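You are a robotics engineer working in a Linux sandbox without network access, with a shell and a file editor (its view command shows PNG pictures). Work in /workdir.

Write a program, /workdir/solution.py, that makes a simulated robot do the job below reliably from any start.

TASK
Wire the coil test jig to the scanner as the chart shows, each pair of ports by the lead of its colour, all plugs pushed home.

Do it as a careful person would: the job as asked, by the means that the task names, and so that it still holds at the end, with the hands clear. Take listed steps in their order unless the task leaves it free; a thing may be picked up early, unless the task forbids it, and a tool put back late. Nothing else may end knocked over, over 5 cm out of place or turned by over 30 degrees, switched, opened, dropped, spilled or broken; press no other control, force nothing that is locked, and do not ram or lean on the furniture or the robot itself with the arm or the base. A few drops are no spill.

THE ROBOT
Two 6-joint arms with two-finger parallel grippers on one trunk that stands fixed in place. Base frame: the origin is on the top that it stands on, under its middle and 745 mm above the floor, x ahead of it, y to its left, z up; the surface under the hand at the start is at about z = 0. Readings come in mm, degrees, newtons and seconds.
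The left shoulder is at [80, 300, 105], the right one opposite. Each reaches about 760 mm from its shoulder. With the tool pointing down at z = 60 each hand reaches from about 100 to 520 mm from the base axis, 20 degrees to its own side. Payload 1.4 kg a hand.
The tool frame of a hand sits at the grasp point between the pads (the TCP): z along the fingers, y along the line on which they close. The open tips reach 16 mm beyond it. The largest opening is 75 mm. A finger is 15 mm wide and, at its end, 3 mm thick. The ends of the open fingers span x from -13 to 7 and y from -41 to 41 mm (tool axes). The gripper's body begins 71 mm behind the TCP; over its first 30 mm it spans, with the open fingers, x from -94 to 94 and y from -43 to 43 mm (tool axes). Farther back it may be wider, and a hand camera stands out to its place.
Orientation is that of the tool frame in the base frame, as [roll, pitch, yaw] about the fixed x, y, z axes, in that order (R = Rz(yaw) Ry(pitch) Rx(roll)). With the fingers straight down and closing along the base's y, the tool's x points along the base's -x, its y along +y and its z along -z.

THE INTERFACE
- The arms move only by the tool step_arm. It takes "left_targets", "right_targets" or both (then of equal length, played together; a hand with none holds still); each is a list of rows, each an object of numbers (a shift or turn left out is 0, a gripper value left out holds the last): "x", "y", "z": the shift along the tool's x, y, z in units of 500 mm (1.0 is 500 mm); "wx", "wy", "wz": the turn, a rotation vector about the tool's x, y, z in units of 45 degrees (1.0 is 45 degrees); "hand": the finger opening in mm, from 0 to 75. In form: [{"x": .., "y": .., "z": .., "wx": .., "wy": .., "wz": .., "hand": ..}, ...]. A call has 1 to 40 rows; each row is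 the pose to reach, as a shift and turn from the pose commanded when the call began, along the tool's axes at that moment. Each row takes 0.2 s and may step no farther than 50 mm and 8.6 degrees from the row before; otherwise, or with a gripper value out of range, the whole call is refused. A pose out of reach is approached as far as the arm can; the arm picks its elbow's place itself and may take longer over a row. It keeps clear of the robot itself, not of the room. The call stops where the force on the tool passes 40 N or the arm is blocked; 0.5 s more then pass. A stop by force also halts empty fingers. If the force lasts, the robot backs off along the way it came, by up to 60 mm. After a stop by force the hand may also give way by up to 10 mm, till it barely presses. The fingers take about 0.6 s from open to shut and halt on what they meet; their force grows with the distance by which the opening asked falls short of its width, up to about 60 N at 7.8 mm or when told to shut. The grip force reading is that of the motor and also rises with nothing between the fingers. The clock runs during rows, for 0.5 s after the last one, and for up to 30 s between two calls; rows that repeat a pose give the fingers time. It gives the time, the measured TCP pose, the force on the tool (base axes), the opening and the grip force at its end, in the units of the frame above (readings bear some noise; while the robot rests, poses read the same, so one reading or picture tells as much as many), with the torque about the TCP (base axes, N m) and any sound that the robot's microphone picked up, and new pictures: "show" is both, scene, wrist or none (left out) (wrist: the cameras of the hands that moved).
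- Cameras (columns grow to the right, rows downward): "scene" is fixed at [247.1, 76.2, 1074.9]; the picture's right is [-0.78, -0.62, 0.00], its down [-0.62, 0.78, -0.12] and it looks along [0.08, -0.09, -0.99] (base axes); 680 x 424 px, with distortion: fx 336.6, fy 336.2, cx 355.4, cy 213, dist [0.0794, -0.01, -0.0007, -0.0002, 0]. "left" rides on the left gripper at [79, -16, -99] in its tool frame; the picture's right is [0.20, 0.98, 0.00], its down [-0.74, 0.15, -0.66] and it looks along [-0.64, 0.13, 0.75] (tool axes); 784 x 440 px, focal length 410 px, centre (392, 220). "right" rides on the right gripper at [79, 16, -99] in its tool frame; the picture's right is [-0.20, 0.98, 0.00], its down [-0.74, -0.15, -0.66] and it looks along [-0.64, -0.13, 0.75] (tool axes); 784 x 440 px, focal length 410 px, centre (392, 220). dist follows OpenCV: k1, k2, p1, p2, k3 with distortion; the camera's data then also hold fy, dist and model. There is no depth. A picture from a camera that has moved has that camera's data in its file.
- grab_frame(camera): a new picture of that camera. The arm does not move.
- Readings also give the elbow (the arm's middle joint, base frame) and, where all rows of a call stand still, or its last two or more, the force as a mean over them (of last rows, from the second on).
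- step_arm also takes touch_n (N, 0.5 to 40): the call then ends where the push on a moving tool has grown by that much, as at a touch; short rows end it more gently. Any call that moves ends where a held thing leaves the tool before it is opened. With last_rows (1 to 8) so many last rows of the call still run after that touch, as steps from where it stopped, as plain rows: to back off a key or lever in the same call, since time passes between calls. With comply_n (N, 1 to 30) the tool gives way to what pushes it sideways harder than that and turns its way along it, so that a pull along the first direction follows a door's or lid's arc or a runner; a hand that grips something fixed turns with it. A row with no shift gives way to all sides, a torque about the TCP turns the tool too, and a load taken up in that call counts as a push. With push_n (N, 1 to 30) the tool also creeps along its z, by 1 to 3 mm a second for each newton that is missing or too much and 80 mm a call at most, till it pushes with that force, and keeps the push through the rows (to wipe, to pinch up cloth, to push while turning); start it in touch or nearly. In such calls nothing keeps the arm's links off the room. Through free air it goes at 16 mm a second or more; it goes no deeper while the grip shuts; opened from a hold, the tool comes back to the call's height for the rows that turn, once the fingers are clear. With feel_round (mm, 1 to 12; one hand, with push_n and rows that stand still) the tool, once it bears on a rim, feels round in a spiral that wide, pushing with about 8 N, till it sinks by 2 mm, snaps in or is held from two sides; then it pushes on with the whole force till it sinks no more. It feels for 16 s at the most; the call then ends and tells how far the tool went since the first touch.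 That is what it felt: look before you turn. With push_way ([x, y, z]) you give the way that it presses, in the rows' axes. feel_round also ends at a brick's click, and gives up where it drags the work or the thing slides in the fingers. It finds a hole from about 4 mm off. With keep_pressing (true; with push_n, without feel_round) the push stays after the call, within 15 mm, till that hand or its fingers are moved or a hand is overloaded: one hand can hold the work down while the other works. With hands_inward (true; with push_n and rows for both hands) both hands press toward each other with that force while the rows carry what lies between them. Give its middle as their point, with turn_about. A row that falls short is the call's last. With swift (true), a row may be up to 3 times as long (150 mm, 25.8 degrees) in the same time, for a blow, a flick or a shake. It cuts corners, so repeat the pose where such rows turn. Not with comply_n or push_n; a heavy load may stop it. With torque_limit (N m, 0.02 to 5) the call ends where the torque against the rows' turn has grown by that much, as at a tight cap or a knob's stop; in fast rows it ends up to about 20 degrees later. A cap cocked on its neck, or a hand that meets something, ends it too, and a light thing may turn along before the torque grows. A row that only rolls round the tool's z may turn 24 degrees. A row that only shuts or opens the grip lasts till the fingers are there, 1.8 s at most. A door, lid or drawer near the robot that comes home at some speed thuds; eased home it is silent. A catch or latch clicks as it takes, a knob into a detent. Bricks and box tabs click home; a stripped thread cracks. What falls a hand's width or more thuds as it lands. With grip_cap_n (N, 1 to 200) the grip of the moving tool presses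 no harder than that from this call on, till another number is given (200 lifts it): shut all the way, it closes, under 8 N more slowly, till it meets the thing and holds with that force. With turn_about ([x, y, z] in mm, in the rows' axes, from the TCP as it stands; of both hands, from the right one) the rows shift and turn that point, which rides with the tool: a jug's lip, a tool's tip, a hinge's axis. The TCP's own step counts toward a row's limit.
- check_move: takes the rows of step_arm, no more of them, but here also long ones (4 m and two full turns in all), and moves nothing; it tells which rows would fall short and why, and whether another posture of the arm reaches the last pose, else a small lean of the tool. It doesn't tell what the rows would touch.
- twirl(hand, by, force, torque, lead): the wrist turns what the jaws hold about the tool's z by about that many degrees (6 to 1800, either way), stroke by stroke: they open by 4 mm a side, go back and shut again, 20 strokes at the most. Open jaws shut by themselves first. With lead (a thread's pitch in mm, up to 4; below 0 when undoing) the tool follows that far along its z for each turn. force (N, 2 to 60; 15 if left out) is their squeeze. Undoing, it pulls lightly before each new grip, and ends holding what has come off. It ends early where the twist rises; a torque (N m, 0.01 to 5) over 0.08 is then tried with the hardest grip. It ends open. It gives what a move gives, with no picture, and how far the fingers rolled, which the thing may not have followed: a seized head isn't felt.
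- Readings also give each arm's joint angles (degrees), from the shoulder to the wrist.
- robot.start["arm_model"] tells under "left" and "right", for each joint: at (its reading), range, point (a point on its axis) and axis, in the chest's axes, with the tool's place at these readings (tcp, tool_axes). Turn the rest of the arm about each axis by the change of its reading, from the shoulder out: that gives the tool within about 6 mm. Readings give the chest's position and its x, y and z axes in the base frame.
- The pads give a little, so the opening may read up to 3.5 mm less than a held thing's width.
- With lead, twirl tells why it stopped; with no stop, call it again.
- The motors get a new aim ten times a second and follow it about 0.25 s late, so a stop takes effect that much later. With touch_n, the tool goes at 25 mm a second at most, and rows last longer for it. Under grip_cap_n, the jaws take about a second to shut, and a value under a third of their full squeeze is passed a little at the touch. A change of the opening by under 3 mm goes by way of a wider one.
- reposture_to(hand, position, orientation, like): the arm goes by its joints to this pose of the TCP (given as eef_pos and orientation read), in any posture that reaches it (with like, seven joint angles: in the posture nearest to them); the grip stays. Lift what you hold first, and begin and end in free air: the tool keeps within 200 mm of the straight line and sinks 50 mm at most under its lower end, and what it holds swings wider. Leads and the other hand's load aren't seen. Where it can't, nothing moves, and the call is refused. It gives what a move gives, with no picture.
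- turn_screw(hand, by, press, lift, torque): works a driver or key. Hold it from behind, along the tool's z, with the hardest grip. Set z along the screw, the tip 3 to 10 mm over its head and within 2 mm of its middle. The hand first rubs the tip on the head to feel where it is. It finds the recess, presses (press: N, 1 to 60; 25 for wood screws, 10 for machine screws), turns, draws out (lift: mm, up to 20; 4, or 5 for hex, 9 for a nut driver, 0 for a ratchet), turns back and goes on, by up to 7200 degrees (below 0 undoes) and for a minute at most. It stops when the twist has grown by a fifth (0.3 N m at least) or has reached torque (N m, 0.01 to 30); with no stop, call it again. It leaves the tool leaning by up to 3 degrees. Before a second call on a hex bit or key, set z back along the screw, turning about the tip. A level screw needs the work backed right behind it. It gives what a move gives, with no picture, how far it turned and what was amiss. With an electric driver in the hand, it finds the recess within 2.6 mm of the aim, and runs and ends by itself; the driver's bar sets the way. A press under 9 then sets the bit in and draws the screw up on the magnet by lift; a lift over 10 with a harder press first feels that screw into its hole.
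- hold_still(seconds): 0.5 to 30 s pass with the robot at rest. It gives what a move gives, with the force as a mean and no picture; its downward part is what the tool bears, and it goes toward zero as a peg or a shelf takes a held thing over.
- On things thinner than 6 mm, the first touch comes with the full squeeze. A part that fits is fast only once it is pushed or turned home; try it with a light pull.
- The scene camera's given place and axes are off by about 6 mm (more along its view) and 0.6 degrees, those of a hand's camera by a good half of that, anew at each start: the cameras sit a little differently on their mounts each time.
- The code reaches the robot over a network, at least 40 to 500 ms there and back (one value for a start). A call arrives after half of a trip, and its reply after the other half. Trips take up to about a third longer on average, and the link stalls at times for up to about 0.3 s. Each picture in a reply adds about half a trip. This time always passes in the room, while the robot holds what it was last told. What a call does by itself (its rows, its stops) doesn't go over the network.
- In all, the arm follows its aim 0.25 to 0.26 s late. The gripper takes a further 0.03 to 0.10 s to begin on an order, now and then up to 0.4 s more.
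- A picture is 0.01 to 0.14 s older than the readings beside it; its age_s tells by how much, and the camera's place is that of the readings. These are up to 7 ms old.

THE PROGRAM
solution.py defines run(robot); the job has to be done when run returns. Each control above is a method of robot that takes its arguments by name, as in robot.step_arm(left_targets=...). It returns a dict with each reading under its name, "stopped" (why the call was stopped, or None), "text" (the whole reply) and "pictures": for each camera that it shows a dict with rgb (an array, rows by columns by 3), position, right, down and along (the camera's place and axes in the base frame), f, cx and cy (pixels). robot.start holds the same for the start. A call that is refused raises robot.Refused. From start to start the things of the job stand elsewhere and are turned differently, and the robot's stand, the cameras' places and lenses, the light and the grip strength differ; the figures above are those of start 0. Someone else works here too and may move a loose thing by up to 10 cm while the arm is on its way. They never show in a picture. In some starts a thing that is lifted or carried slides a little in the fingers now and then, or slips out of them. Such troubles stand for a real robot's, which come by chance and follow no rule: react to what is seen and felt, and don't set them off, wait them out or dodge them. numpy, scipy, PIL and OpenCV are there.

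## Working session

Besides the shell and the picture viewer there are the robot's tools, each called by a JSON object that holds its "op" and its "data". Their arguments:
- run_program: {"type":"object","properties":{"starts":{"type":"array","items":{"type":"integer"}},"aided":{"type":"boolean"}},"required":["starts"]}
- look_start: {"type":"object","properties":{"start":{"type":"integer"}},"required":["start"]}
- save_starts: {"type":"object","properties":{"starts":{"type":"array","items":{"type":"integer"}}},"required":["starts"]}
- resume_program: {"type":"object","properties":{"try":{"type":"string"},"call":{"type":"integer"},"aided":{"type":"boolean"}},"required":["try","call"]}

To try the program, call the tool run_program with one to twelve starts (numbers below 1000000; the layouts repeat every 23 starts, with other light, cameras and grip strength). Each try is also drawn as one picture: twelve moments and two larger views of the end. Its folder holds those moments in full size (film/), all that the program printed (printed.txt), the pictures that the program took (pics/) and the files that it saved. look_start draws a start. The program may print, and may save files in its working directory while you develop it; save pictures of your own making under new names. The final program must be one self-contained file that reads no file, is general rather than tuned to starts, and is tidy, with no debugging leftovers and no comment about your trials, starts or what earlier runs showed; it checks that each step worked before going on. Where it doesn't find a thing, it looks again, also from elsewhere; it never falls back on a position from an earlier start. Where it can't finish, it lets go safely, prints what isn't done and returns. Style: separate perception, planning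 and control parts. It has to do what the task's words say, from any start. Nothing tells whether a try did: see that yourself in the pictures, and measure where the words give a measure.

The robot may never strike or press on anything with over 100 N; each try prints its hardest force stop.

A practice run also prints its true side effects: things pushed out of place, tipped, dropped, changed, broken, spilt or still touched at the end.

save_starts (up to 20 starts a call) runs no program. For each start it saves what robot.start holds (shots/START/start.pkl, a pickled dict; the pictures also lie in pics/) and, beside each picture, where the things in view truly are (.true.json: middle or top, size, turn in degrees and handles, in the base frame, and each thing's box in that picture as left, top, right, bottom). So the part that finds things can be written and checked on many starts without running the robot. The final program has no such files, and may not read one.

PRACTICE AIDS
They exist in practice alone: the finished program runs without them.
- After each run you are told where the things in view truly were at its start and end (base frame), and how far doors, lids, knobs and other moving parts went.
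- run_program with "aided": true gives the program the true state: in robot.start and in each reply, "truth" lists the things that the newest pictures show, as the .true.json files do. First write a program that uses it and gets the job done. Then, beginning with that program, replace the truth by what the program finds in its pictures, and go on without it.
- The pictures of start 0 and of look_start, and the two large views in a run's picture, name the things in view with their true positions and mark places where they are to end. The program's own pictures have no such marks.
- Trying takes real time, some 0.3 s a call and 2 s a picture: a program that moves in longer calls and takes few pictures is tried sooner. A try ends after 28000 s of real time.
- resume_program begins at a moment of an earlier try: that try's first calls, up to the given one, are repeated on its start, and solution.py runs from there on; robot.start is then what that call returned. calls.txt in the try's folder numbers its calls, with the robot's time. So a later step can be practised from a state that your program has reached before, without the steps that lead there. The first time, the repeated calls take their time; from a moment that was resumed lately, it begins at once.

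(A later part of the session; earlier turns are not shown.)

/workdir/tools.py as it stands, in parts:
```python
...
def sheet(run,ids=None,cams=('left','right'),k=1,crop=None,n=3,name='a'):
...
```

```bash
cd /workdir; cat p/b_panel.py
```

```text
from a_base import *


# ---------------------------------------------------------------------------------------------
# Perception: views
# ---------------------------------------------------------------------------------------------

class View:
    """A hand camera's picture with the state of its arm."""

    def __init__(self, picture, model, q, opening):
        self.rgb, self.model, self.q, self.opening = np.asarray(picture["rgb"]), model, q, opening
        self.K = np.array([[picture["f"], 0, picture["cx"] - 0.5], [0, picture.get("fy", picture["f"]), picture["cy"] - 0.5], [0, 0, 1]])
        if np.any(picture.get("dist", 0)):
            self.rgb = cv2.undistort(self.rgb, self.K, np.array(picture["dist"], float))
        self.grey = cv2.cvtColor(self.rgb, cv2.COLOR_RGB2GRAY)
        self.place()

    def place(self):
        """Takes over the present calibration."""
        self.tool = self.model.tool(self.q)
        self.camera = self.tool @ self.model.mount
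        self.to_camera = self.camera.inv()

    def pixels(self, points):
        seen = self.to_camera(points)
        return seen[..., :2] / np.maximum(seen[..., 2:], 1.0) * self.K[[0, 1], [0, 1]] + self.K[:2, 2]

    def on_level(self, pixels, height):
        """Where the rays through pixels meet a level plane; rays that miss it end far away."""
        rays = np.c_[pixels, np.ones(len(pixels))] @ np.linalg.inv(self.K).T @ self.camera.R.T
        return self.camera.p + rays * ((self.camera.p[2] - height) / np.maximum(-rays[:, 2:], 1e-3))

    def sheet(self, image, corner, across, down, size):
        """The image on a plane whose pixel (u, v) lies at corner + u * across + v * down; 0 where unseen."""
        H = self.K @ np.column_stack([self.to_camera.R @ across, self.to_camera.R @ down, self.to_camera(corner)])
        flat = cv2.warpPerspective(image, H, size, flags=cv2.INTER_LINEAR | cv2.WARP_INVERSE_MAP)
        flat[H[2, 0] * np.arange(size[0]) + H[2, 1] * np.arange(size[1])[:, None] + H[2, 2] < 1] = 0
        return flat

    def outline(self, solids):
        """Mask of convex solids, each given by its corners."""
        mask = np.zeros(self.grey.shape, np.uint8)
        for corners in solids:
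            seen = self.to_camera(corners)
            ahead, behind = seen[seen[:, 2] >= 5], seen[seen[:, 2] < 5]
            if len(ahead):
                cuts = [a + (b - a) * (a[2] - 5) / (a[2] - b[2]) for a in ahead for b in behind]
                hull = cv2.convexHull(self.pixels(self.camera(np.array(list(ahead) + cuts))).astype(np.float32))
                cv2.fillConvexPoly(mask, np.round(hull * 8).astype(np.int32), 1, shift=3)
        return mask

    def unhidden(self, solids=(), margin=3):
        """1 where neither the gripper nor one of some further solids hides the picture, else 0."""
        solids = [*solids, self.tool(list(itertools.product((-94, 0), (-45, 45), (-70, -90))))]
        for side in (1, -1):
            sections = finger_corners(self.opening, side)
            solids += [self.tool(np.vstack(pair)) for pair in zip(sections, sections[1:])]
        return 1 - cv2.dilate(self.outline(solids), np.ones((2 * margin + 1,) * 2, np.uint8)).astype(np.float32)

    def behind_fingers(self, points):
        """Which of some points close to the fingers are hidden by them."""
        spots = self.tool.inv()(points)
        x, y, z = (spots[:, None] + np.linspace(0.02, 0.5, 30)[:, None] * (self.model.mount.p - spots)[:, None]).T
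        depth, front, thickness = np.transpose(FINGER_SECTIONS[::-1])
        outward = np.abs(y) - max(self.opening / 2, BARREL_RADIUS)
        within = (outward > -0.6) & (outward < np.interp(z, depth, thickness) + 1.5) & (x > np.interp(z, depth, front) - 1)
        return (within & (x < TOE[0] + 1) & (z < TOE[2] + 1)).any(axis=0)


def sample(image, pixels):
    """Interpolated values of an image at an array of pixels; 0 outside."""
    spots = np.asarray(pixels, np.float32).reshape(-1, pixels.shape[-2], 2)
    return cv2.remap(image, spots, None, cv2.INTER_LINEAR).reshape(pixels.shape[:-1] + image.shape[2:])


def summit(scores):
    """Height and place, finer than a pixel, of the top of a score map; no height if it is on the edge."""
    _, height, _, (u, v) = cv2.minMaxLoc(scores)
    if not (0 < u < scores.shape[1] - 1 and 0 < v < scores.shape[0] - 1):
        return 0.0, np.array([u, v], float)
    rows = scores[v, u - 1:u + 2], scores[v - 1:v + 2, u]
    return height, np.array([u, v]) + [0.5 * (a - c) / min(a - 2 * b + c, -1e-9) for a, b, c in rows]


def local_peaks(scores, floor, spacing, most):
    """The highest local maxima of a map over a floor, as rows of (u, v)."""
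    v, u = np.nonzero((scores > floor) & (scores >= cv2.dilate(scores, np.ones((spacing, spacing), np.uint8))))
    return np.c_[u, v][np.argsort(-scores[v, u])[:most]]


# ---------------------------------------------------------------------------------------------
# Perception: the two front panels and the calibration of the arms
# ---------------------------------------------------------------------------------------------

class Face:
    """A view's picture laid flat on the plane of a panel."""

    def __init__(self, view, pose, scale, half_width, half_height):
        self.scale, self.middle = scale, np.array([half_width, half_height]) * scale
        plane = pose([0, half_width, half_height]), -pose.R[:, 1] / scale, -pose.R[:, 2] / scale
        size = tuple(int(2 * m + 1) for m in self.middle)
        self.grey = view.sheet(view.grey.astype(np.float32), *plane, size)
        self.seen = view.sheet(view.unhidden(), *plane, size)

    def spot(self, points):
        return self.middle - np.asarray(points)[..., 1:] * self.scale

    def point(self, spots):
        return np.insert((self.middle - spots) / self.scale, 0, 0.0, axis=-1)

    def patch(self, point, half, image=None):
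        size = 2 * int(half * self.scale) + 1
        return cv2.getRectSubPix(self.grey if image is None else image, (size, size), tuple(self.spot(point)))

    def shows(self, point, half):
        return self.patch(point, half, self.seen).mean() > 0.93

    def match(self, template, near, reach):
        """How well and where a template fits best within reach of a point."""
        scores = cv2.matchTemplate(self.patch(near, (len(template) // 2) / self.scale + reach), template, cv2.TM_CCOEFF_NORMED)
        height, spot = summit(scores)
        return height, self.point(self.spot(near) + spot - len(scores) // 2)


def ring_template(name, scale):
    """A port as it looks on the light jig or the dark scanner."""
    half = int(10 * scale)
    radius = np.hypot(*np.mgrid[-half:half + 1, -half:half + 1])
    ring, hole = (np.clip(r * scale - radius + 0.5, 0, 1) for r in (7.3, 2.2))
    return cv2.GaussianBlur((-ring - 0.7 * hole if name == "jig" else ring - hole).astype(np.float32), (0, 0), 0.4 * scale)


def find_port_row(view, name):
    """Pixels of a box's ports from left to right, if the view shows all of them."""
    plane = Pose((view.camera.p[0] + 270, view.camera.p[1], PORT_HEIGHT))
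    face = Face(view, plane, 2.0, 430, 90)
    scores = np.zeros_like(face.grey)
    for size in (0.68, 0.82, 1.0, 1.2):
        template = ring_template(name, face.scale * size)
        half = len(template) // 2
        scores = np.maximum(scores, np.pad(cv2.matchTemplate(face.grey, template, cv2.TM_CCOEFF_NORMED), half))
    spots = local_peaks(scores * face.seen, 0.62, 15, 60)
    best, row = 0.0, None
    for first, last in itertools.permutations(spots, 2):
        step = (last - first) / (PORT_COUNT - 1)
        if 0.6 < step[0] / (PORT_PITCH * face.scale) < 1.35 and abs(step[1]) < 0.25 * step[0]:
            misses = np.abs(first + np.outer(range(PORT_COUNT), step) - spots[:, None]) / (step[0] * np.array([0.25, 0.04]))
            misses = misses.max(axis=2)
            found = spots[misses.argmin(axis=0)]
            height = scores[found[:, 1], found[:, 0]].mean()
            if misses.min(axis=0).max() < 1 and height > max(best, 0.75):
                best, row = height, found
    return None if row is None else view.pixels(plane(face.point(row)))


class Panel:
    """The front of a box: where it stands, and marks (ports and lettering) by which it is found again."""

    MARK_HALF, SCALE = 10, 3.0

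    def __init__(self, name, view, row):
        self.name = name
        self.pose = Pose.level(view.camera.p[0] + 270, view.camera.p[1], PORT_HEIGHT, 0)
        self.pose = self.fit(view, PORTS, row, freedom=(300, 300, 15, 3, 3, 20))[0]
        self.marks = self.face = self.first_sighting = None

    def fit(self, view, points, pixels, freedom=(30, 30, 2, 0.5, 0.5, 6), start=None):
        """The pose that brings points of the panel to their pixels, and each point's miss."""
        start = start or self.pose
        level = Pose.level(*start.p[:2], PORT_HEIGHT, start.heading)
        misses = lambda change: view.pixels(level.nudged(change)(points)) - pixels
        change = robust_fit(lambda x: misses(x).ravel() / 0.3, freedom)
        return level.nudged(change), np.linalg.norm(misses(change), axis=1)

    def centre_rings(self, view, pose):
        """The ports that a view shows, and their exact pixels."""
        face = Face(view, pose, self.SCALE, 150, 50)
        template = ring_template(self.name, self.SCALE)
        matches = [face.match(template, port, 4) for port in PORTS]
        good = [height > 0.8 and face.shows(point, 8) for height, point in matches]
        return PORTS[good], view.pixels(pose([point for _, point in matches]))[good]

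    def learn(self, view):
        """Takes the look of the marks from a view; tells whether it showed the whole panel well."""
        ports, pixels = self.centre_rings(view, self.pose)
        if len(ports) < PORT_COUNT:
            return False
        pose = self.fit(view, ports, pixels, freedom=(30, 30, 2, 0.1, 0.1, 6))[0]
        self.first_sighting = view, self, ports, pixels
        self.face = Face(view, pose, self.SCALE, 150, 50)
        title = np.array([[0, y, -27.0] for y in range(110, -30, -17)])
        places = np.vstack([PORTS + [0, 0, LABEL_RISE], PORTS, title])
        patches = [self.face.patch(place, self.MARK_HALF) for place in places]
        lively = 0.3 * np.median([patch.std() for patch in patches[:PORT_COUNT]])
        self.marks = [(place, patch) for place, patch in zip(places, patches)
                      if patch.std() > lively and self.face.shows(place, self.MARK_HALF)]
        return sum(place[2] == LABEL_RISE for place, _ in self.marks) == PORT_COUNT

    def match_marks(self, view, pose, reach):
        """The marks that are seen near where a pose puts them, and their pixels."""
        face = Face(view, pose, self.SCALE, 150, 50)
        points, seen = [], []
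        for place, template in self.marks:
            height, point = face.match(template, place, reach)
            if height > 0.78 and face.shows(point, self.MARK_HALF - 2):
                points.append(place)
                seen.append(point)
        return np.reshape(points, (-1, 3)), view.pixels(pose(np.reshape(seen, (-1, 3))))

    def vote_shift(self, view, pose, reach):
        """The pose, shifted in its plane to where most of the lettering fits."""
        face = Face(view, pose, 1.5, 125 + reach, 65)
        votes = 0
        for place, template in self.marks:
            if place[2] != 0:
                small = cv2.resize(template, (31, 31), interpolation=cv2.INTER_AREA)
                area = cv2.getRectSubPix(face.grey, (31 + 3 * reach, 31 + 60), tuple(face.spot(place)))
                scores = np.clip(cv2.matchTemplate(area, small, cv2.TM_CCOEFF_NORMED) - 0.5, 0, 1) ** 2
                votes = votes + cv2.dilate(scores, np.ones((7, 13), np.uint8))
        spot = summit(cv2.GaussianBlur(votes, (0, 0), 2))[1]
        return pose @ Pose(np.r_[0, (np.array(votes.shape[::-1]) // 2 - spot) / face.scale])

    def follow(self, view, pose):
        """The panel's pose with the marks and pixels that show it, starting from a close guess; or None."""
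        for reach in (7, 2):
            points, pixels = self.match_marks(view, pose, reach)
            if len(points) < 4:
                return None
            pose, misses = self.fit(view, points, pixels, start=pose)
        points, pixels = points[misses < 1.2], pixels[misses < 1.2]
        if len(points) < 5 or np.count_nonzero(points[:, 2]) < 3 or np.ptp(points[:, 1]) < 1.5 * PORT_PITCH:
            return None
        return pose, points, pixels

    def search(self, view, widely):
        """Like follow, from where the panel was; widely, also from other distances and headings."""
        changes = [(0, 0)] + widely * list(itertools.product((0, -25, 25, -50, 50, -75, 75, -100, 100), (0, -15, 15)))[1:]
        best = None
        for depth, heading in changes:
            guess = self.pose.nudged(np.array([depth, 0, 0, 0, 0, heading]))
            found = self.follow(view, self.vote_shift(view, guess, 120 if widely else 16))
            if found and (not best or len(found[1]) > len(best[1])):
                best = found
            if best and len(best[1]) >= 10:
                break
        return best if best and len(best[1]) >= (7 if widely else 5) else None

    def locate(self, view, widely=False):
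        """Brings the pose up to date from a view; tells whether the panel was found."""
        found = self.search(view, False) or (widely and self.search(view, True))
        if found:
            self.pose = found[0]
        return bool(found)

    def corners(self, margin=0.0):
        sizes = (0, BOX_DEPTH), (-BOX_HALF_WIDTH, BOX_HALF_WIDTH), (-PORT_HEIGHT, BOX_HEIGHT[self.name] - PORT_HEIGHT)
        return self.pose(list(itertools.product(*[(low - margin, high + margin) for low, high in sizes])))


def find_toes(views):
    """The fingertips' places in the tool frame and their pixels, from views with the same opening."""
    view = views[0]
    brightest = np.max([each.rgb.max(axis=2) / np.percentile(each.grey, 90) for each in views], axis=0)
    parts = cv2.connectedComponents((brightest < 0.5).astype(np.uint8), connectivity=4)[1]
    toes = []
    for y in (-view.opening / 2 - 1.5, view.opening / 2 + 1.5) if view.opening > 20 else (0.0,):
        toe = TOE + [0, y, 0]
        expected, root = view.pixels(view.tool([toe, toe + [-14, 0.1 * y, -26]]))
        finger = parts[int(root[1]), int(root[0])]
        spots = np.argwhere(parts == finger)[:, ::-1]
        near = spots[np.linalg.norm(spots - expected, axis=1) < 32]
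        if finger and len(near) > 30:
            reach = near @ unit(expected - root)
            toes.append((view, toe, near[reach > reach.max() - 2].mean(axis=0)))
    return toes


def adjust(models, panels, sightings, toes):
    """Fits the arm models and the panels' poses to all sightings; gives each one's miss in pixels."""
    views = list({id(item[0]): item[0] for item in sightings + toes}.values())
    split = len(models) * len(ArmModel.SPREAD)
    before = [Pose.level(*panel.pose.p[:2], PORT_HEIGHT, panel.pose.heading) for panel in panels]

    def misses(x):
        for model, errors in zip(models, np.split(x[:split], len(models))):
            model.set_errors(errors)
        for panel, pose, (dx, dy, heading) in zip(panels, before, x[split:].reshape(-1, 3)):
            panel.pose = pose @ Pose.level(dx, dy, 0, heading)
        for view in views:
            view.place()
        return [view.pixels(panel.pose(points)) - pixels for view, panel, points, pixels in sightings]

    def costs(x):
        marks = [np.r_[miss.mean(axis=0), (miss - miss.mean(axis=0)).ravel() / 0.6] for miss in misses(x)]
        return np.concatenate(marks + [(view.pixels(view.tool(toe)) - pixel) / 0.6 for view, toe, pixel in toes])

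    spread = np.r_[np.tile(ArmModel.SPREAD, len(models)), np.tile([100, 100, 20], len(panels))]
    start = np.concatenate([model.errors for model in models] + [np.zeros(3 * len(panels))])
    return np.array([np.linalg.norm(miss, axis=1).mean() for miss in misses(robust_fit(costs, spread, start, 3, 4.0))])


def discover_panels(panels, views):
    """Adds the panels that are not known yet and whose whole row of ports shows in one of the views."""
    for name, view in itertools.product(BOX_HEIGHT, views):
        row = None if name in panels else find_port_row(view, name)
        if row is not None:
            panel = Panel(name, view, row)
            if panel.learn(view):
                panels[name] = panel


def calibrate(panels, views):
    """Calibrates the arms from views of the panels and the fingertips; tells whether all fits together."""
    models = list({id(view.model): view.model for view in views}.values())
    toes = []
    for model, is_open in itertools.product(models, (True, False)):
        alike = [view for view in views if view.model is model and (view.opening > 20) == is_open]
        toes += find_toes(alike) if len(alike) > 1 else []
    sightings = [panel.first_sighting for panel in panels.values()]
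    adjust(models, list(panels.values()), sightings, toes)
    for reach in (50, 16, 16):
        for panel in panels.values():
            panel.learn(panel.first_sighting[0])
        found = [(view, panel, panel.follow(view, panel.vote_shift(view, panel.pose, reach))) for view in views for panel in panels.values()]
        sightings = [(view, panel, *seen[1:]) for view, panel, seen in found if seen and len(seen[1]) >= 7]
        misses = adjust(models, list(panels.values()), sightings, toes)
    counts = [sum(view.model is model for view, *_ in sightings) for model in models]
    return min(counts) >= 4 and np.percentile(misses, 80) < 5
```

```bash
cd /workdir; cat p/c_plugs.py p/d_chart.py p/e_scene.py
```

```text
from b_panel import *


# ---------------------------------------------------------------------------------------------
# Perception: plugs and cables
# ---------------------------------------------------------------------------------------------

HUES = {"red": (-25, 11), "orange": (11, 34), "yellow": (34, 70), "green": (90, 175), "blue": (195, 248), "purple": (248, 310)}
COLOURS = (*HUES, "black")


def colour_masks(view):
    """For each lead's colour, how surely each pixel has it, from 0 to 1."""
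    white = np.float32(np.percentile(view.grey, 85))
    hue, saturation, value = cv2.split(cv2.cvtColor(cv2.GaussianBlur(view.rgb, (0, 0), 0.5) / white, cv2.COLOR_RGB2HSV))
    vivid = np.clip((saturation - 0.25) / 0.2, 0, 1) * np.clip((saturation * value - 0.06) / 0.06, 0, 1)
    masks = {name: vivid * ((hue - low) % 360 < high - low) for name, (low, high) in HUES.items()}
    around = cv2.blur(cv2.dilate(cv2.medianBlur(view.grey, 9), np.ones((45, 45), np.uint8)), (25, 25)) / white
    masks["black"] = (1 - vivid) * np.clip((0.6 - value / np.maximum(around, 0.6)) / 0.22, 0, 1)
    return masks


def plug_points(centres, axes, eye, layout):
    """Points of plugs as seen from an eye. Rows of the layout: along the axis, across it, and to where the front end bulges."""
    centres, axes = np.atleast_2d(centres, axes)
    across = np.cross(axes, centres - eye)
    across /= np.linalg.norm(across, axis=1, keepdims=True)
    bulge = np.cross(axes, across) * np.sign(np.sum(axes * (centres - eye), axis=1, keepdims=True))
    return centres[:, None] + layout @ np.stack([axes, across, bulge], axis=1)


def plug_rim(grow=0.0):
    """Layout of the sides and the front of a barrel's outline, grown by a margin."""
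    radius, half = BARREL_RADIUS + grow, BARREL_HALF + grow
    sides = [[s, t, 0] for t in (radius, -radius) for s in np.linspace(-12, 12, 7)]
    return np.array(sides + [[half, radius * np.cos(a), radius * np.sin(a)] for a in np.radians(range(18, 180, 18))])


def plug_outline(grow=0.0):
    """Layout of the whole outline of a barrel."""
    rim = plug_rim(grow)
    return np.vstack([rim, -rim[rim[:, 2] > 0]])


def plug_solid(plug, grow=0.0):
    """Corners of a box round a plug, without its pin."""
    radius = BARREL_RADIUS + grow
    return plug(list(itertools.product((CONE_END - grow, BARREL_HALF + grow), (-radius, radius), (-radius, radius))))


PLUG_BODY = np.array([[s, t, 0] for s in np.linspace(-13, 13, 8) for t in (-4.8, -2, 2, 4.8)])
PLUG_TAIL = np.array([[s, t, 0] for s in (-17, -19.5) for t in (-2.6, 0, 2.6)] + [[s, 0, 0] for s in range(-22, -42, -3)])
PLUG_NECK = np.array([[s, t, 0] for s in (-22, -26, -30) for t in (-7, 7)])


def plug_scores(view, mask, seen, centres, axes):
    """How well plugs fill a colour's mask, stand free in it and have their cable behind them, from 0 to 1."""
    def values(layout):
        pixels = view.pixels(plug_points(centres, axes, view.camera.p, layout))
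        weights = sample(seen, pixels)
        return sample(mask, pixels) * weights + 0.4 * (1 - weights)

    near, far = values(np.vstack([plug_rim(1.8), PLUG_NECK])), values(np.vstack([plug_rim(4.5), PLUG_NECK]))
    around = np.mean(0.25 * near + 0.75 * np.minimum(near, far), axis=1)
    direction = values(PLUG_TAIL).mean(axis=1) - values(PLUG_TAIL * [-1, 1, 1]).mean(axis=1)
    return 0.8 * (values(PLUG_BODY).mean(axis=1) - around) + 0.25 * direction


def find_edges(view, mask, pixels, normals, reach):
    """Where a mask ends along outward lines through pixels: which edges were found, and their pixels."""
    steps = np.arange(-reach - 3, reach + 3.1, 0.5)
    lines = pixels[:, None] + steps[:, None] * normals[:, None]
    drop = cv2.filter2D(sample(mask, lines), -1, np.float32([[1] * 5 + [0] + [-1] * 5]) / 5)
    drop *= (np.abs(steps) <= reach) * (1 - 0.15 * np.abs(steps) / reach)
    slope = np.sum(np.gradient(sample(view.rgb.astype(np.float32), lines), axis=1) ** 2, axis=2)
    weights = slope ** 1.5 * (np.abs(steps - steps[drop.argmax(axis=1), None]) <= 1.5) + 1e-9
    in_picture = np.all((pixels > reach + 3) & (pixels < np.array(mask.shape[::-1]) - reach - 4), axis=1)
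    return (drop.max(axis=1) > 0.4) & in_picture, pixels + (weights @ steps / weights.sum(axis=1))[:, None] * normals


def fit_plug(view, mask, guess, spread, reaches=(3.0, 1.5, 1.0)):
    """A plug's pose that fits its outline, within a spread (along its axes, and about them) of a guess,
    and for each point of the outline whether it fits."""
    layout = plug_outline()
    outline = lambda plug, grow=0.0: plug_points(plug.p, plug.R[:, 0], view.camera.p, plug_outline(grow) if grow else layout)[0]
    scale = view.K[0, 0] / view.to_camera(guess.p)[2]
    change = np.zeros(6)
    for reach in reaches:
        plug = guess.nudged(change)
        points = outline(plug)
        tangents = np.where(layout[:, 2:] == 0, plug.R[:, 0], np.cross(plug.R[:, 0], points - plug.p) / BARREL_RADIUS)
        normals = (view.pixels(points + 0.1 * tangents) - view.pixels(points))[:, ::-1] * [1, -1]
        normals *= np.sign(np.sum(normals * (view.pixels(points) - view.pixels(plug.p)), axis=1, keepdims=True))
        normals /= np.linalg.norm(normals, axis=1, keepdims=True) + 1e-9
        found, edges = find_edges(view, mask, view.pixels(points), normals, max(reach * scale, 1.5))
        found &= ~view.behind_fingers(outline(plug, 0.5))
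        misses = lambda x: np.sum((view.pixels(outline(guess.nudged(x))) - edges) * normals, axis=1) * found / 0.5
        change = robust_fit(misses, spread, change, rounds=1)
    return guess.nudged(change), found & (np.abs(misses(change)) < max(2.0, 0.9 * scale))


def find_plugs(view, mask, seen, allowed):
    """Plugs of one colour that lie on the table, best first, each with a score from 0 to 1."""
    rows, columns = np.mgrid[:mask.shape[0]:8, :mask.shape[1]:8]
    depths = view.to_camera(view.on_level(np.c_[columns.ravel(), rows.ravel()], BARREL_RADIUS))[:, 2].reshape(rows.shape)
    solid = cv2.morphologyEx((mask * seen > 0.5).astype(np.uint8), cv2.MORPH_CLOSE, np.ones((3, 3), np.uint8))
    thickness = cv2.distanceTransform(solid, cv2.DIST_L2, 5) * cv2.resize(depths, mask.shape[::-1]) / view.K[0, 0]
    spots = view.on_level(local_peaks(thickness.astype(np.float32), 3.3, 5, 3000), BARREL_RADIUS)
    headings, slides = (grid.ravel() for grid in np.meshgrid(np.arange(0, 360, 12), np.arange(-12, 13, 3)))
    axes = turn(np.outer(headings, UP))[:, :, 0]
    tried, plugs = [], []
    for spot in spots[allowed(spots)]:
        if len(tried) < 60 and all(np.linalg.norm(spot - other) > 6 for other in tried):
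            tried.append(spot)
            centres = spot + slides[:, None] * axes
            scores = plug_scores(view, mask, seen, centres, axes)
            best = scores.argmax()
            if scores[best] > 0.45:
                plugs.append((Pose.level(*centres[best], headings[best]), scores[best]))
    fitted = []
    for plug, _ in distinct(plugs)[:5]:
        plug, fits = fit_plug(view, mask * seen, plug, [4, 3, 0.5, 0.1, 2, 10])
        fitted.append((plug, 0.8 * plug_scores(view, mask, seen, plug.p, plug.R[:, 0])[0] + 0.2 * min(1, fits.mean() / 0.8)))
    return distinct(fitted)


def distinct(plugs, apart=11.0):
    """The best of those scored plugs that would overlap, best first."""
    kept = []
    for plug, score in sorted(plugs, key=lambda item: -item[1]):
        if all(np.linalg.norm(other.inv()(plug.p) / [2.3, 1, 3]) > apart for other, _ in kept):
            kept.append((plug, score))
    return kept
from c_plugs import *
FIXED={"red":(0,1),"yellow":(1,3),"blue":(2,0),"green":(3,5),"orange":(4,2),"purple":(5,4),"black":(6,6)} #dev
from d_chart import *


# ---------------------------------------------------------------------------------------------
# Perception: what is known of the table
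# ---------------------------------------------------------------------------------------------

class Scene:
    """The boxes, the plugs that are seated, the plugs that lie loose and where cables cover the table."""

    MAP_CORNER, MAP_CELL, MAP_SIZE = np.array([0.0, -500.0, 2.0]), 2.0, (280, 500)

    def __init__(self):
        self.panels, self.wiring = {}, {}
        self.seated = set()
        self.loose = {colour: [] for colour in COLOURS}
        self.cables = {colour: np.full(self.MAP_SIZE[::-1], 0.1, np.float32) for colour in COLOURS}

    def open_ends(self, colour):
        return [box for box in BOX_HEIGHT if (colour, box) not in self.seated]

    def home(self, colour, box):
        """The pose of a plug that is pushed home in the port that the chart gives it."""
        return self.panels[box].pose @ Pose(PORTS[self.wiring[colour][box]] - [BARREL_HALF, 0, 0])

    def free_table(self, points):
        """Which points lie within the work area and clear of the boxes and the robot's feet."""
        x, y, _ = points.T
        free = (x > 20) & (x < 540) & (np.abs(y) < 480) & (np.hypot(x, y) > 52) & ((x > 102) | (np.abs(y) < 190))
        for panel in self.panels.values():
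            depth, across, _ = panel.pose.inv()(points).T
            free &= (depth < -2) | (np.abs(across) > BOX_HALF_WIDTH + 2)
        return free

    def plugs_in(self, view, colour, masks):
        """The loose plugs of a colour that a view shows."""
        solids = [plug_solid(self.home(colour, box), 6) for box in BOX_HEIGHT if (colour, box) in self.seated]
        if colour == "black":
            solids += [panel.corners() for panel in self.panels.values()]
        found = find_plugs(view, masks[colour], view.unhidden(solids), self.free_table)
        return [(plug, score) for plug, score in found if score > 0.55 and self.free_table(plug.p[None])[0]]

    def map_cables(self, view, masks):
        """Enters what a view shows of the table, as far as it shows it sharply, into the maps of the cables."""
        flat = lambda image: view.sheet(image, self.MAP_CORNER, [self.MAP_CELL, 0, 0], [0, self.MAP_CELL, 0], self.MAP_SIZE)
        rows, columns = np.mgrid[:self.MAP_SIZE[1], :self.MAP_SIZE[0]] * self.MAP_CELL
        away = np.hypot(columns + self.MAP_CORNER[0] - view.camera.p[0], rows + self.MAP_CORNER[1] - view.camera.p[1])
        shown = (flat(view.unhidden()) > 0.99) & (away < 2.1 * view.camera.p[2])
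        for colour, mask in masks.items():
            self.cables[colour][shown] = flat(mask if colour != "black" else mask ** 3)[shown]

    def cover(self, points, but=None):
        """How much of some places on the table is covered by leads, from 0 to 1."""
        cells = (points[..., :2] - self.MAP_CORNER[:2]) / self.MAP_CELL
        return sample(np.max([cables for colour, cables in self.cables.items() if colour != but], axis=0), cells).mean(axis=-1)

    def survey(self, views, afresh=True):
        """Brings the loose plugs and the cables up to date."""
        found = {colour: [] if afresh else self.loose[colour] for colour in COLOURS}
        for view in views:
            masks = colour_masks(view)
            self.map_cables(view, masks)
            for colour in self.wiring:
                if self.open_ends(colour):
                    plugs = self.plugs_in(view, colour, masks)
                    found[colour] += [(plug, score - np.linalg.norm(plug.p - view.camera.p) / 5000) for plug, score in plugs]
        self.loose = {colour: distinct(plugs, 16)[:len(self.open_ends(colour))] for colour, plugs in found.items()}
```

```bash
cd /workdir; cat p/f_plan.py p/g_control.py
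```

```text
from e_scene import *


# ---------------------------------------------------------------------------------------------
# Planning
# ---------------------------------------------------------------------------------------------

GRIP_TILT, GRIP_OPENING = 42.0, 24.0
"""With this tilt the camera clears the table at the pick and the gripper clears the boxes at the ports."""
TRAVEL_HEIGHT = 72.0


def grip_pose(tilt=GRIP_TILT, roll=0.0, reverse=False, slide=0.0):
    """The tool's pose in the frame of a plug that lies on the table, with the fingertips just on the table."""
    R = tool_axes(180 * reverse, tilt, roll)
    tips = finger_corners(GRIP_OPENING - 4, 1)[0] @ R.T, finger_corners(GRIP_OPENING - 4, -1)[0] @ R.T
    lowest = np.min(tips, axis=(0, 1))[2]
    middle = R @ (TOE if tilt > 25 else TOE - [5, 0, 0])
    height = max(middle[2] - lowest, 0) - BARREL_RADIUS
    along = slide - 6 * (tilt == GRIP_TILT)
    return Pose(np.array([along, -height * np.tan(np.radians(roll)) * (-1) ** reverse, height]) - middle, R)


def gripper_points(hand):
    """Points on the outside of the gripper and its camera, in the tool frame."""
    fingers = [finger_corners(GRIP_OPENING, side).reshape(-1, 3) for side in (1, -1)]
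    body = [[47 * np.cos(a) - 45, 47 * np.sin(a), z] for a in np.radians(range(0, 360, 30)) for z in (-71, -100, -135, -180)]
    camera = list(itertools.product((74, 104), np.array([-16, 16]) - 16 * SIDE[hand], (-130, -100)))
    return np.vstack([*fingers, body, camera])


class Planner:
    """Poses and ways for one arm that are within its reach and clear of the things round it."""

    def __init__(self, arm, other, scene):
        self.arm, self.other, self.scene = arm, other, scene
        self.points = gripper_points(arm.hand)

    def reach(self, tool, seed=None, margin=3.0):
        """Joint angles for a pose of the tool, or None."""
        chain = self.arm.model.chain
        if seed is None:
            bearing = heading_of(tool([-45, 0, -200]) - chain.points[0])
            seed = np.array([-bearing, 20, 90, 40, 90, np.clip(wrap(heading_of(tool.R[:, 1]) - 90 - bearing), -90, 90)])
        q = self.arm.model.joints(tool, seed)
        return q if chain.margin(q) >= margin else None

    def clearance(self, tool, held=None):
        """The least distance of the gripper, and of a plug in it, from boxes, seated plugs and the robot."""
        points = tool(self.points if held is None else np.vstack([self.points, held([[PIN_END, 0, 0], [0, 0, 0]])]))
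        x, y, z = points.T
        gaps = [np.hypot(x, y) - np.where(z < 90, 50, 35), np.hypot(x - 60, np.abs(y) - 300) - 60 + np.maximum(z - 150, 0)]
        for panel in self.scene.panels.values():
            low, high = panel.pose.inv()(panel.corners())[[0, -1]]
            beyond = np.abs(panel.pose.inv()(points) - (low + high) / 2) - (high - low) / 2
            gaps.append(np.linalg.norm(np.maximum(beyond, 0), axis=1) + np.minimum(beyond.max(axis=1), 0))
        for end in self.scene.seated:
            local = self.scene.home(*end).inv()(points)
            local[:, 0] -= np.clip(local[:, 0], CONE_END - 10, BARREL_HALF)
            gaps.append(np.linalg.norm(local, axis=1) - BARREL_RADIUS)
        gaps.append(np.linalg.norm(points - self.other.tool([-10, 0, -80])[None], axis=1) - 105)
        return np.min(gaps)

    def fits(self, tool, clear, rise=40.0):
        """Whether the tool can come down to a pose from above, that far clear of things."""
        poses = [tool.shifted(UP * height) for height in (0, rise / 2, rise)]
        if min(self.clearance(pose) for pose in poses) < clear:
            return False
        q = self.reach(tool)
        return q is not None and self.reach(poses[-1], q) is not None

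    def line(self, q, goal, length=12.0):
        """Joint angles along a straight line from a posture to a pose of the tool, or None."""
        way = [q]
        for pose in self.arm.model.tool(q).steps_to(goal, length, 5.0):
            way.append(self.reach(pose, way[-1], margin=0.5))
            if way[-1] is None:
                return None
        return way[1:]

    def raised(self, q):
        """The way straight up from a posture to the height at which the hand travels."""
        tool = self.arm.model.tool(q)
        rise = TRAVEL_HEIGHT - tool(self.points)[:, 2].min()
        for share, back in ((1, 0), (1, 20), (0.7, 0), (0.7, 30), (0.4, 0)) if rise > 3 else ():
            goal = tool.shifted(UP * rise * share - back * unit(tool.R[:, 2] * [1, 1, 0] + 1e-6))
            way = self.line(q, goal, 25.0)
            if way and self.clearance(goal) > min(self.clearance(tool), 10) - 3:
                return way
        return []

    def route(self, goal, held=None):
        """Joint angles along a way to a pose: up, across and down."""
        end = self.reach(goal, margin=1.0)
        if end is None:
            raise Trouble("a pose is out of reach")
        up, down = [self.arm.q] + self.raised(self.arm.q), self.raised(end)[::-1] + [end]
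        ends = [self.arm.model.tool(q) for q in (up[-1], down[0])]
        floor = min(TRAVEL_HEIGHT, *(tool(self.points)[:, 2].min() for tool in ends)) - 10
        needed = min(15, *(self.clearance(tool, held) - 2 for tool in ends))
        ways = []
        for dx, dz in ((0, 0), (0, 25), (-40, 15), (40, 15), (-80, 25), (80, 25), (0, 60), (-60, 60), (-130, 40), (130, 40)):
            between = [up[-1] + share * (down[0] - up[-1]) for share in (0.15, 0.5, 0.85)]
            between = [self.reach(self.arm.model.tool(q).shifted([dx, 0, dz]), q, margin=1.0) for q in between]
            if all(q is not None for q in between):
                way = subdivided([up[-1], *between, down[0]], 4.0)
                tools = [self.arm.model.tool(q) for q in way]
                spare = min(min(self.clearance(tool, held) - needed, tool(self.points)[:, 2].min() - floor) for tool in tools)
                ways.append((spare, way))
                if spare >= 0:
                    break
        spare, way = max(ways, key=lambda item: item[0], default=(-np.inf, None))
        if spare < -10:
            raise Trouble("there is no clear way")
        return up[1:] + way + down[1:]

    def look_pose(self, point, heading):
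        """A pose from which the camera looks steeply down on a point, facing a heading if it can."""
        for swing in (0, -25, 25, -50, 50, -80, 80, -120, 120, 180):
            for tilt, back, height in ((10, 40, 88), (22, 50, 88), (22, 85, 100)):
                R = tool_axes(heading + swing, tilt)
                tool = Pose(point * [1, 1, 0] + turn(UP * (heading + swing)) @ [-back, 0, height], R)
                if self.clearance(tool) > 12 and self.reach(tool) is not None:
                    return tool
        return None

    def can_insert(self, colour, box):
        tool = self.scene.home(colour, box) @ Pose((12, 0, 0)) @ grip_pose()
        return self.reach(tool, margin=4.0) is not None and self.reach(tool.shifted(UP * 35)) is not None

    def can_pick(self, plug, grip):
        return self.fits(plug @ grip, 4.0)


def subdivided(way, angle):
    """A way through postures in steps of at most that many degrees of any joint; the first is left out."""
    steps = []
    for first, last in zip(way, way[1:]):
        steps += list(np.linspace(first, last, int(np.abs(last - first).max() / angle) + 2)[1:])
    return steps


def patch_of(along, across):
    return np.array([[x, y, 0.0] for x in along for y in across])


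FINGER_ROOM = patch_of(np.arange(-7, 8, 2), [-15, -13, -11, 11, 13, 15])
BARREL_TOP = patch_of(np.arange(-16, 17, 2), [-3, 0, 3])
STAGE_ROOM = patch_of(np.arange(-34, 41, 4), np.arange(-24, 25, 4))
OTHER_GRIPS = [grip_pose(tilt, roll, reverse) for roll in (0, 18, -18) for reverse in (False, True) for tilt in (GRIP_TILT, 20, 0)]


class Step:
    """What to do with a loose plug: plug it into a box, or lay it at a better place."""

    def __init__(self, hand, colour, plug, grip, box=None, stage=None):
        self.hand, self.colour, self.plug, self.grip, self.box, self.stage = hand, colour, plug, grip, box, stage


def best_slide(scene, plug):
    """Where along a plug the fingers meet the fewest cables, and how covered that place is."""
    slides = np.array([0, -2.0, 2.0])
    covers = scene.cover(plug(FINGER_ROOM + np.outer(slides - 6, [1, 0, 0])[:, None]))
    best = np.argmin(covers + 0.01 * np.abs(slides))
    return slides[best], covers[best]


def stages(scene, colour, plug):
    """Places to lay a plug down, the clearest and nearest first."""
    poses = [Pose.level(x, y, BARREL_RADIUS, heading) for x in range(180, 341, 20) for y in range(-200, 201, 25)
             for heading in (0, -20, 20, -45, 45, -70, 70, -100, 100)]
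    for box in set(BOX_HEIGHT) - set(scene.open_ends(colour)):
        tail = scene.home(colour, box)([CONE_END, 0, 0])
        poses = [pose for pose in poses if np.linalg.norm(pose([CONE_END - 30, 0, 0]) - tail) < 370]
    places = np.array([pose(STAGE_ROOM) for pose in poses])
    costs = 12 * scene.cover(places, but=colour) + 4 * scene.cover(places)
    costs += [np.linalg.norm(pose.p - plug.p) / 600 + abs(pose.heading) / 100 + abs(pose.p[0] - 260) / 500 for pose in poses]
    return [poses[k] for k in np.argsort(costs)]


def plan_direct(planners, scene, colour, plug):
    """A step in which one arm picks a plug up and plugs it in, or None."""
    grip = grip_pose(slide=best_slide(scene, plug)[0])
    for hand in sorted(HANDS, key=lambda hand: SIDE[hand] * (plug.heading - plug.p[1] / 4)):
        planner = planners[hand]
        boxes = sorted(scene.open_ends(colour), key=lambda box: -SIDE[hand] * scene.home(colour, box).p[1])
        boxes = [box for box in boxes if planner.can_insert(colour, box)]
        if boxes and planner.can_pick(plug, grip):
            return Step(hand, colour, plug, grip, box=boxes[0])
    return None


def plan_move(planners, scene, colour, plug):
    """A step that lays a plug where it can be picked up for a port, or else for a further move; or None."""
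    inserters = [planner for planner in planners.values() if any(planner.can_insert(colour, box) for box in scene.open_ends(colour))]
    hands = sorted(HANDS, key=lambda hand: SIDE[hand] * (plug.heading - plug.p[1] / 4))
    picks = list(itertools.islice(((hand, grip) for grip in OTHER_GRIPS for hand in hands if planners[hand].can_pick(plug, grip)), 3))
    places = stages(scene, colour, plug)[:500] if picks else []
    for takers, swing in ((inserters, 15), (planners.values(), 0)):
        for hand, grip in picks:
            for stage in places:
                within_wrist = abs(wrap(heading_of((stage @ grip).R[:, 1]) - 90 + 45 * SIDE[hand])) < 110
                if within_wrist and planners[hand].fits(stage @ grip, 15.0) and any(
                        all(taker.fits(stage @ Pose.level(0, 0, 0, by) @ grip_pose(), 15.0) for by in {-swing, swing}) for taker in takers):
                    return Step(hand, colour, plug, grip, stage=stage)
    return None


def plan_step(planners, scene, colour, plug):
    return plan_direct(planners, scene, colour, plug) or plan_move(planners, scene, colour, plug)


def ranked_plugs(scene, setbacks):
    """The loose plugs: leads that are begun first, then those that lie free and near the boxes."""
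    def cost(colour, plug, score):
        covered = scene.cover(plug(BARREL_TOP)[None], but=colour)[0] + best_slide(scene, plug)[1]
        begun = len(scene.open_ends(colour)) == 1
        return 5 * covered - plug.p[0] / 150 - 2.5 * begun - 4 * min(score, 0.75) + 1.2 * setbacks[colour]

    plugs = [(colour, plug, score) for colour, found in scene.loose.items() for plug, score in found]
    return [item[:2] for item in sorted(plugs, key=lambda item: cost(*item))]
from f_plan import *


# ---------------------------------------------------------------------------------------------
# Control: the arms
# ---------------------------------------------------------------------------------------------

def read_pose(reply, hand):
    return Pose(reply[hand + "_eef_pos"], Rotation.from_euler("xyz", reply[hand + "_orientation"], degrees=True).as_matrix())


class Arm:
    """One arm. Its joints are soft and stick, so each is aimed beyond its goal by a lead that is learnt as it moves."""

    STIFFNESS = np.radians([80, 80, 80, 10, 10, 10]) * 1000
    """N mm for each degree by which a joint is held off its aim."""

    def __init__(self, robot, hand):
        self.robot, self.hand = robot, hand
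        start, picture = robot.start, robot.start["pictures"][hand]
        camera = Pose(picture["position"], Rotation.from_matrix(np.transpose([picture["right"], picture["down"], picture["along"]])).as_matrix())
        self.model = ArmModel(Chain(start["arm_model"][hand], np.array(start["chest position"])), read_pose(start, hand).inv() @ camera)
        self.leads = np.array([[-1], [1]]) * [0.35, 1.0, 1.0, 0.95, 0.8, 0.6]
        self.going = np.zeros(6)
        self.note(start)
        self.command = self.reading

    def note(self, reply):
        self.reading = read_pose(reply, self.hand)
        rough = np.array(reply[self.hand + "_joint angles"])[self.model.chain.used]
        exact = self.model.chain.inverse(self.reading, rough)
        self.q = rough if exact is None else exact
        self.opening, self.force = reply[self.hand + "_grip_width"], np.array(reply[self.hand + "_contact_force"])
        self.heard = str(reply.get("heard") or "")
        self.picture = (reply.get("pictures") or {}).get(self.hand)

    @property
    def tool(self):
        return self.model.tool(self.q)

    def view(self):
        """The picture that came with the last move, or else a new one."""
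        return View(self.picture or self.robot.grab_frame(camera=self.hand)["pictures"][self.hand], self.model, self.q, self.opening)

    def take_up(self):
        """Makes the place where the arm has come to a stop the one from which it is commanded."""
        self.command = self.reading
        angles = Rotation.from_matrix(self.reading.R).as_euler("xyz", degrees=True)
        with contextlib.suppress(self.robot.Refused):
            self.note(self.robot.reposture_to(hand=self.hand, position=self.reading.p.tolist(), orientation=angles.tolist()))

    def lead(self, motion):
        """By how much the aims have to lie beyond the joints' goals for a motion; joints that stay are held midway."""
        return self.leads.mean(axis=0) + np.clip(motion / 0.06, -1, 1) * (self.leads[1] - self.leads[0]) / 2

    def aims_for(self, way):
        aims = [goal + self.lead(goal - before) for before, goal in zip([self.q] + way, way)]
        return aims + [aims[-1], aims[-1], way[-1] + self.lead(np.zeros(6))]

    def learn(self, before, goal):
        """Corrects the leads from where the joints came to rest after a free move from before to goal."""
        motion = goal - before
        self.going = np.where(np.abs(motion) > 0.06, np.sign(motion), self.going)
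        for joint in np.nonzero(np.abs(motion) > 0.2)[0]:
            self.leads[int(motion[joint] > 0), joint] += 0.6 * np.clip(goal[joint] - self.q[joint], -0.5, 0.5)

    def poses_for(self, aims, pace):
        """The commanded poses, one for each row, that go through some aims at a pace in mm a row."""
        poses = [self.command]
        for aim in aims:
            poses += poses[-1].steps_to(self.model.chain.forward(aim), pace, min(8.3, 3 + pace / 7))
        return poses[1:]

    def rows_for(self, poses, opening):
        rows = []
        for pose in poses:
            step = self.command.inv() @ pose
            rows.append(dict(zip(("x", "y", "z", "wx", "wy", "wz"), np.r_[step.p / 500, turn_vector(step.R) / 45].tolist())))
            if opening is not None:
                rows[-1]["hand"] = float(opening)
        self.command = poses[-1]
        return rows

    def send(self, aims, opening=None, look=False, pace=40):
        play({self: aims}, opening, look, pace)

    def follow(self, way, opening=None, look=False, pace=40):
        """Moves through free air along a list of postures."""
        before = ([self.q] + way)[-2]
        self.send(self.aims_for(way), opening, look, pace)
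        self.learn(before, way[-1])

    def grip(self, opening, look=False):
        self.send([self.q + self.lead(np.zeros(6))] * 5, opening, look)

    def correction(self, point, goal, slack=1.0):
        """The posture that brings a point of the tool to where it is at a goal pose. Joints that would have to
        turn back by only a little stay where they are, and the others make up for them."""
        weights = np.r_[1, 1, 1, np.full(3, 0.6 / slack)]
        J = self.model.chain.jacobian(self.q * self.model.gains + self.model.offsets, point) * self.model.gains * weights[:, None]
        miss = np.r_[goal(point) - self.tool(point), turn_vector(goal.R @ self.tool.R.T)] * weights
        free = np.ones(6, bool)
        for _ in range(4):
            motion = np.zeros(6)
            motion[free] = np.linalg.solve(J[:, free].T @ J[:, free] + 0.05 * np.eye(free.sum()), J[:, free].T @ miss)
            idle = free & (np.abs(motion) < np.where(motion * self.going < 0, [0.06, 0.1, 0.1, 0.45, 0.45, 0.6], 0.06))
            if not idle.any() or idle.sum() == free.sum():
                break
            free &= ~idle
        return self.q + motion

    def give(self, point, force):
        """By how much the joints yield when a point of the tool pushes with a force."""
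        return np.degrees(self.model.chain.jacobian(self.q, point)[:3].T @ force) / self.STIFFNESS


def play(aims, opening=None, look=False, pace=40):
    """Sends one or both arms through their lists of aims."""
    poses = {arm: arm.poses_for(way, pace) for arm, way in aims.items()}
    count = max(map(len, poses.values()))
    robot = next(iter(aims)).robot
    for first in range(0, count, 40):
        last = min(first + 40, count)
        rows = {arm.hand + "_targets": arm.rows_for([way[min(k, len(way) - 1)] for k in range(first, last)], opening) for arm, way in poses.items()}
        try:
            reply = robot.step_arm(**rows, show="wrist" if look and last == count else "none")
        except robot.Refused as refusal:
            reply = {**robot.hold_still(seconds=0.5), "stopped": refusal}
        for arm in aims:
            arm.note(reply)
        if reply["stopped"]:
            for arm in aims:
                arm.take_up()
            raise Trouble(f"a move was stopped: {reply['stopped']}")
```

```bash
cd /workdir; cat tools.py dev.py t15.py src/rec.py t10.py; ls src; cat shots/0/*.json | head -c 1500; ls shots/0 shots/0/pics
```

```text
import pickle, json, numpy as np, cv2
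def load(s): return pickle.load(open(f'/workdir/shots/{s}/start.pkl','rb'))
def truth(s): return json.load(open(f'/workdir/shots/{s}/pics/000_scene.true.json'))['things']
def save(name,rgb): cv2.imwrite(f'/workdir/v/{name}.png',np.ascontiguousarray(rgb[...,::-1]))
def grid(ims,n):
    h=max(i.shape[0] for i in ims); w=max(i.shape[1] for i in ims)
    rows=(len(ims)+n-1)//n
    out=np.zeros((rows*h,n*w,3),np.uint8)
    for k,i in enumerate(ims):
        out[k//n*h:k//n*h+i.shape[0],k%n*w:k%n*w+i.shape[1]]=i
    return out
def pic(run,n,c):
    im=cv2.imread(f'/workdir/runs/{run}/pics/{n:03d}_{c}.png')[...,::-1]
    return im if c=='scene' else im[::-1,::-1]
def zoom(im,x0,y0,x1,y1,k): return cv2.resize(np.ascontiguousarray(im[y0:y1,x0:x1]),None,fx=k,fy=k,interpolation=cv2.INTER_CUBIC)
def gam(im,g=0.6): return (255*(im/255.)**g).astype(np.uint8)
import sys; sys.path.insert(0,'/workdir/src')
from rec import read
def sheet(run,ids=None,cams=('left','right'),k=1,crop=None,n=3,name='a'):
    L=read(run); ims=[]
    for i,(nm,kw,o) in enumerate(L):
        if ids is not None and i not in ids: continue
        for c,p in (o.get('pictures') or {}).items():
            if c in cams and (i or ids):
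                im=p['rgb'] if c=='scene' else p['rgb'][::-1,::-1]
                if crop: im=im[crop[1]:crop[3],crop[0]:crop[2]]
                im=cv2.resize(np.ascontiguousarray(im),None,fx=k,fy=k,interpolation=cv2.INTER_AREA if k<1 else cv2.INTER_CUBIC); cv2.putText(im,f'{i}{c[0]}',(5,20),0,.7,(255,0,255),2); ims.append(im)
    save(name,grid(ims,n))
import sys; sys.path[:0]=['/workdir/p','/workdir']
from tools import *
from a_base import *
import b_panel
np.set_printoptions(suppress=True,linewidth=220,precision=2)
SURV=[0,1,2,3,5,7,10,12,14,16,19,21]
def rpose(r,h): return Pose(r[h+'_eef_pos'],Rotation.from_euler('xyz',r[h+'_orientation'],degrees=True).as_matrix())
def views(run,ids=None,models=None):
    L=read(run); st=L[0][2]; V={}
    if 'arm_model' not in st: st['arm_model']=load(int(run.split('start')[1])%23)['arm_model']
    if models is None:
        models={}
        for h in HANDS:
            p=st['pictures'][h]; C=Pose(p['position'],Rotation.from_matrix(np.array([p['right'],p['down'],p['along']]).T).as_matrix())
            models[h]=ArmModel(Chain(st['arm_model'][h],np.array([0,0,105.])),rpose(st,h).inv()@C)
    for i,(n,k,r) in enumerate(L):
        if 'left_eef_pos' in r: last=r
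        if ids is not None and i not in ids: continue
        for h,p in (r.get('pictures') or {}).items():
            if h in HANDS:
                m=models[h]; q=m.chain.inverse(rpose(last,h),np.array(last[h+'_joint angles'])[m.chain.used])
                V[i,h]=b_panel.View(p,m,q,last[h+'_grip_width'])
    return V,models,L
def up(im): return np.ascontiguousarray(im[::-1,::-1])
def survey(s,run=None,ids=None):
    import pickle
    e,P=pickle.load(open('/workdir/cal.pkl','rb'))[s]
    V,M,L=views(run or f'015_start{s}',ids)
    for h in HANDS: M[h].set_errors(e[h])
    for v in V.values(): v.place()
    return V,M,P
from dev import *
from g_control import *
import time
np.set_printoptions(precision=1)
for t,r,rv in ((42,0,0),(20,0,0),(0,0,0),(0,18,0),(20,18,1)):
    g=grip_pose(t,r,rv); print(t,r,rv,g.p,g(TOE),g.inv().p, g([[0,0,0],[0,0,15]]))
class R: 
    class Refused(Exception): pass
for s in (0,12,21,10):
    V,M,P=survey(s,ids=(1,2,3)); r=R(); r.start=load(s); A={h:Arm(r,h) for h in HANDS}
    sc=Scene(); sc.panels=P; sc.wiring={c:dict(jig=a,scanner=b) for c,(a,b) in FIXED.items()}
    PL={h:Planner(A[h],A[o],sc) for h,o in zip(HANDS,HANDS[::-1])}
    for h in HANDS: A[h].model.set_errors(M[h].errors); A[h].q=PL[h].reach(Pose((270,330*SIDE[h],190),tool_axes(-90*SIDE[h],20))); print(A[h].q)
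    t=time.time(); sc.survey(list(V.values())); print(s,'survey',time.time()-t)
    for c,p in ranked_plugs(sc,collections.Counter()):
        t=time.time(); st=plan_step(PL,sc,c,p); t1=time.time()
        if st: w=PL[st.hand].route(PL[st.hand].look_pose(p.p,p.heading))
        print('  ',c,p.p[:2],round(p.heading),st and (st.hand,st.box,st.stage and (st.stage.p[:2],st.stage.heading)),len(w),'%.2f %.2f'%(t1-t,time.time()-t1))
import pickle, numpy as np
np.set_printoptions(suppress=True,linewidth=200)
class Rec:
    """Development only: records every call and reply."""
    def __init__(s,robot):
        s._r=robot; s.start=robot.start; s.Refused=robot.Refused; s.f=open('log.pkl','wb'); s.n=0; s.put('start',{},robot.start)
    def put(s,name,k,o):
        import cv2
        o=dict(o)
        if o.get('pictures'): o['pictures']={c:{**p,'rgb':cv2.imencode('.png',p['rgb'])[1]} for c,p in o['pictures'].items()}
        pickle.dump((name,k,o),s.f); s.f.flush(); s.n+=1
    def __getattr__(s,name):
        def call(**k):
            o=getattr(s._r,name)(**k); s.put(name,k,o); return o
        return call
def read(run):
    import cv2
    f=open(f'/workdir/runs/{run}/log.pkl','rb'); L=[]
    while True:
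        try: n,k,o=pickle.load(f)
        except Exception: return L
        for p in (o.get('pictures') or {}).values(): p['rgb']=cv2.imdecode(p['rgb'],-1)
        L.append((n,k,o))
from dev import *
from c_plugs import *
def draw(im,v,p,fits=None,k=1,o=(0,0),col=(255,0,255)):
    px=(v.pixels(plug_points(p.p,p.R[:,0],v.camera.p,plug_outline())[0])-o+.5)*k-.5
    for i,q in enumerate(px): cv2.circle(im,tuple(np.round(q*8).astype(int)),8,col if fits is None or fits[i] else (0,255,255),-1,cv2.LINE_AA,3)
def crop(v,p,fits=None,half=(50,45),k=3,txt='',more=()):
    c=np.round(v.pixels(p.p)); im=cv2.resize(cv2.getRectSubPix(gam(v.rgb,.65),(2*half[0]+1,2*half[1]+1),tuple(np.clip(c,0,(783,439)))),None,fx=k,fy=k,interpolation=cv2.INTER_CUBIC)
    for m in more: draw(im,v,m,None,k,np.clip(c,0,(783,439))-half,(255,255,255))
    draw(im,v,p,fits,k,np.clip(c,0,(783,439))-half); im=up(im); cv2.putText(im,txt,(3,14),0,.45,(255,0,0),1); return im
__pycache__
arm0.py
arm1.py
kin.py
rec.py
shots/0:
pics
start.pkl

shots/0/pics:
000_left.json
000_left.png
000_left.true.json
000_right.json
000_right.png
000_right.true.json
000_scene.json
000_scene.png
000_scene.true.jsoncat: 'shots/0/*.json': No such file or directory
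```

View /workdir/start0/pics/000_scene.png

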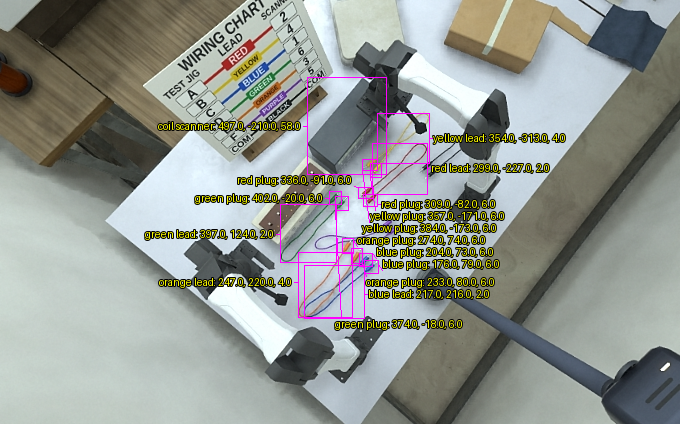

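```bash
cd /workdir; export OMP_NUM_THREADS=1; python -c "
from tools import *
sheet('015_start0',ids=range(1,10),k=0.55,n=4,name='a')
"
```

```text
(no output)
```

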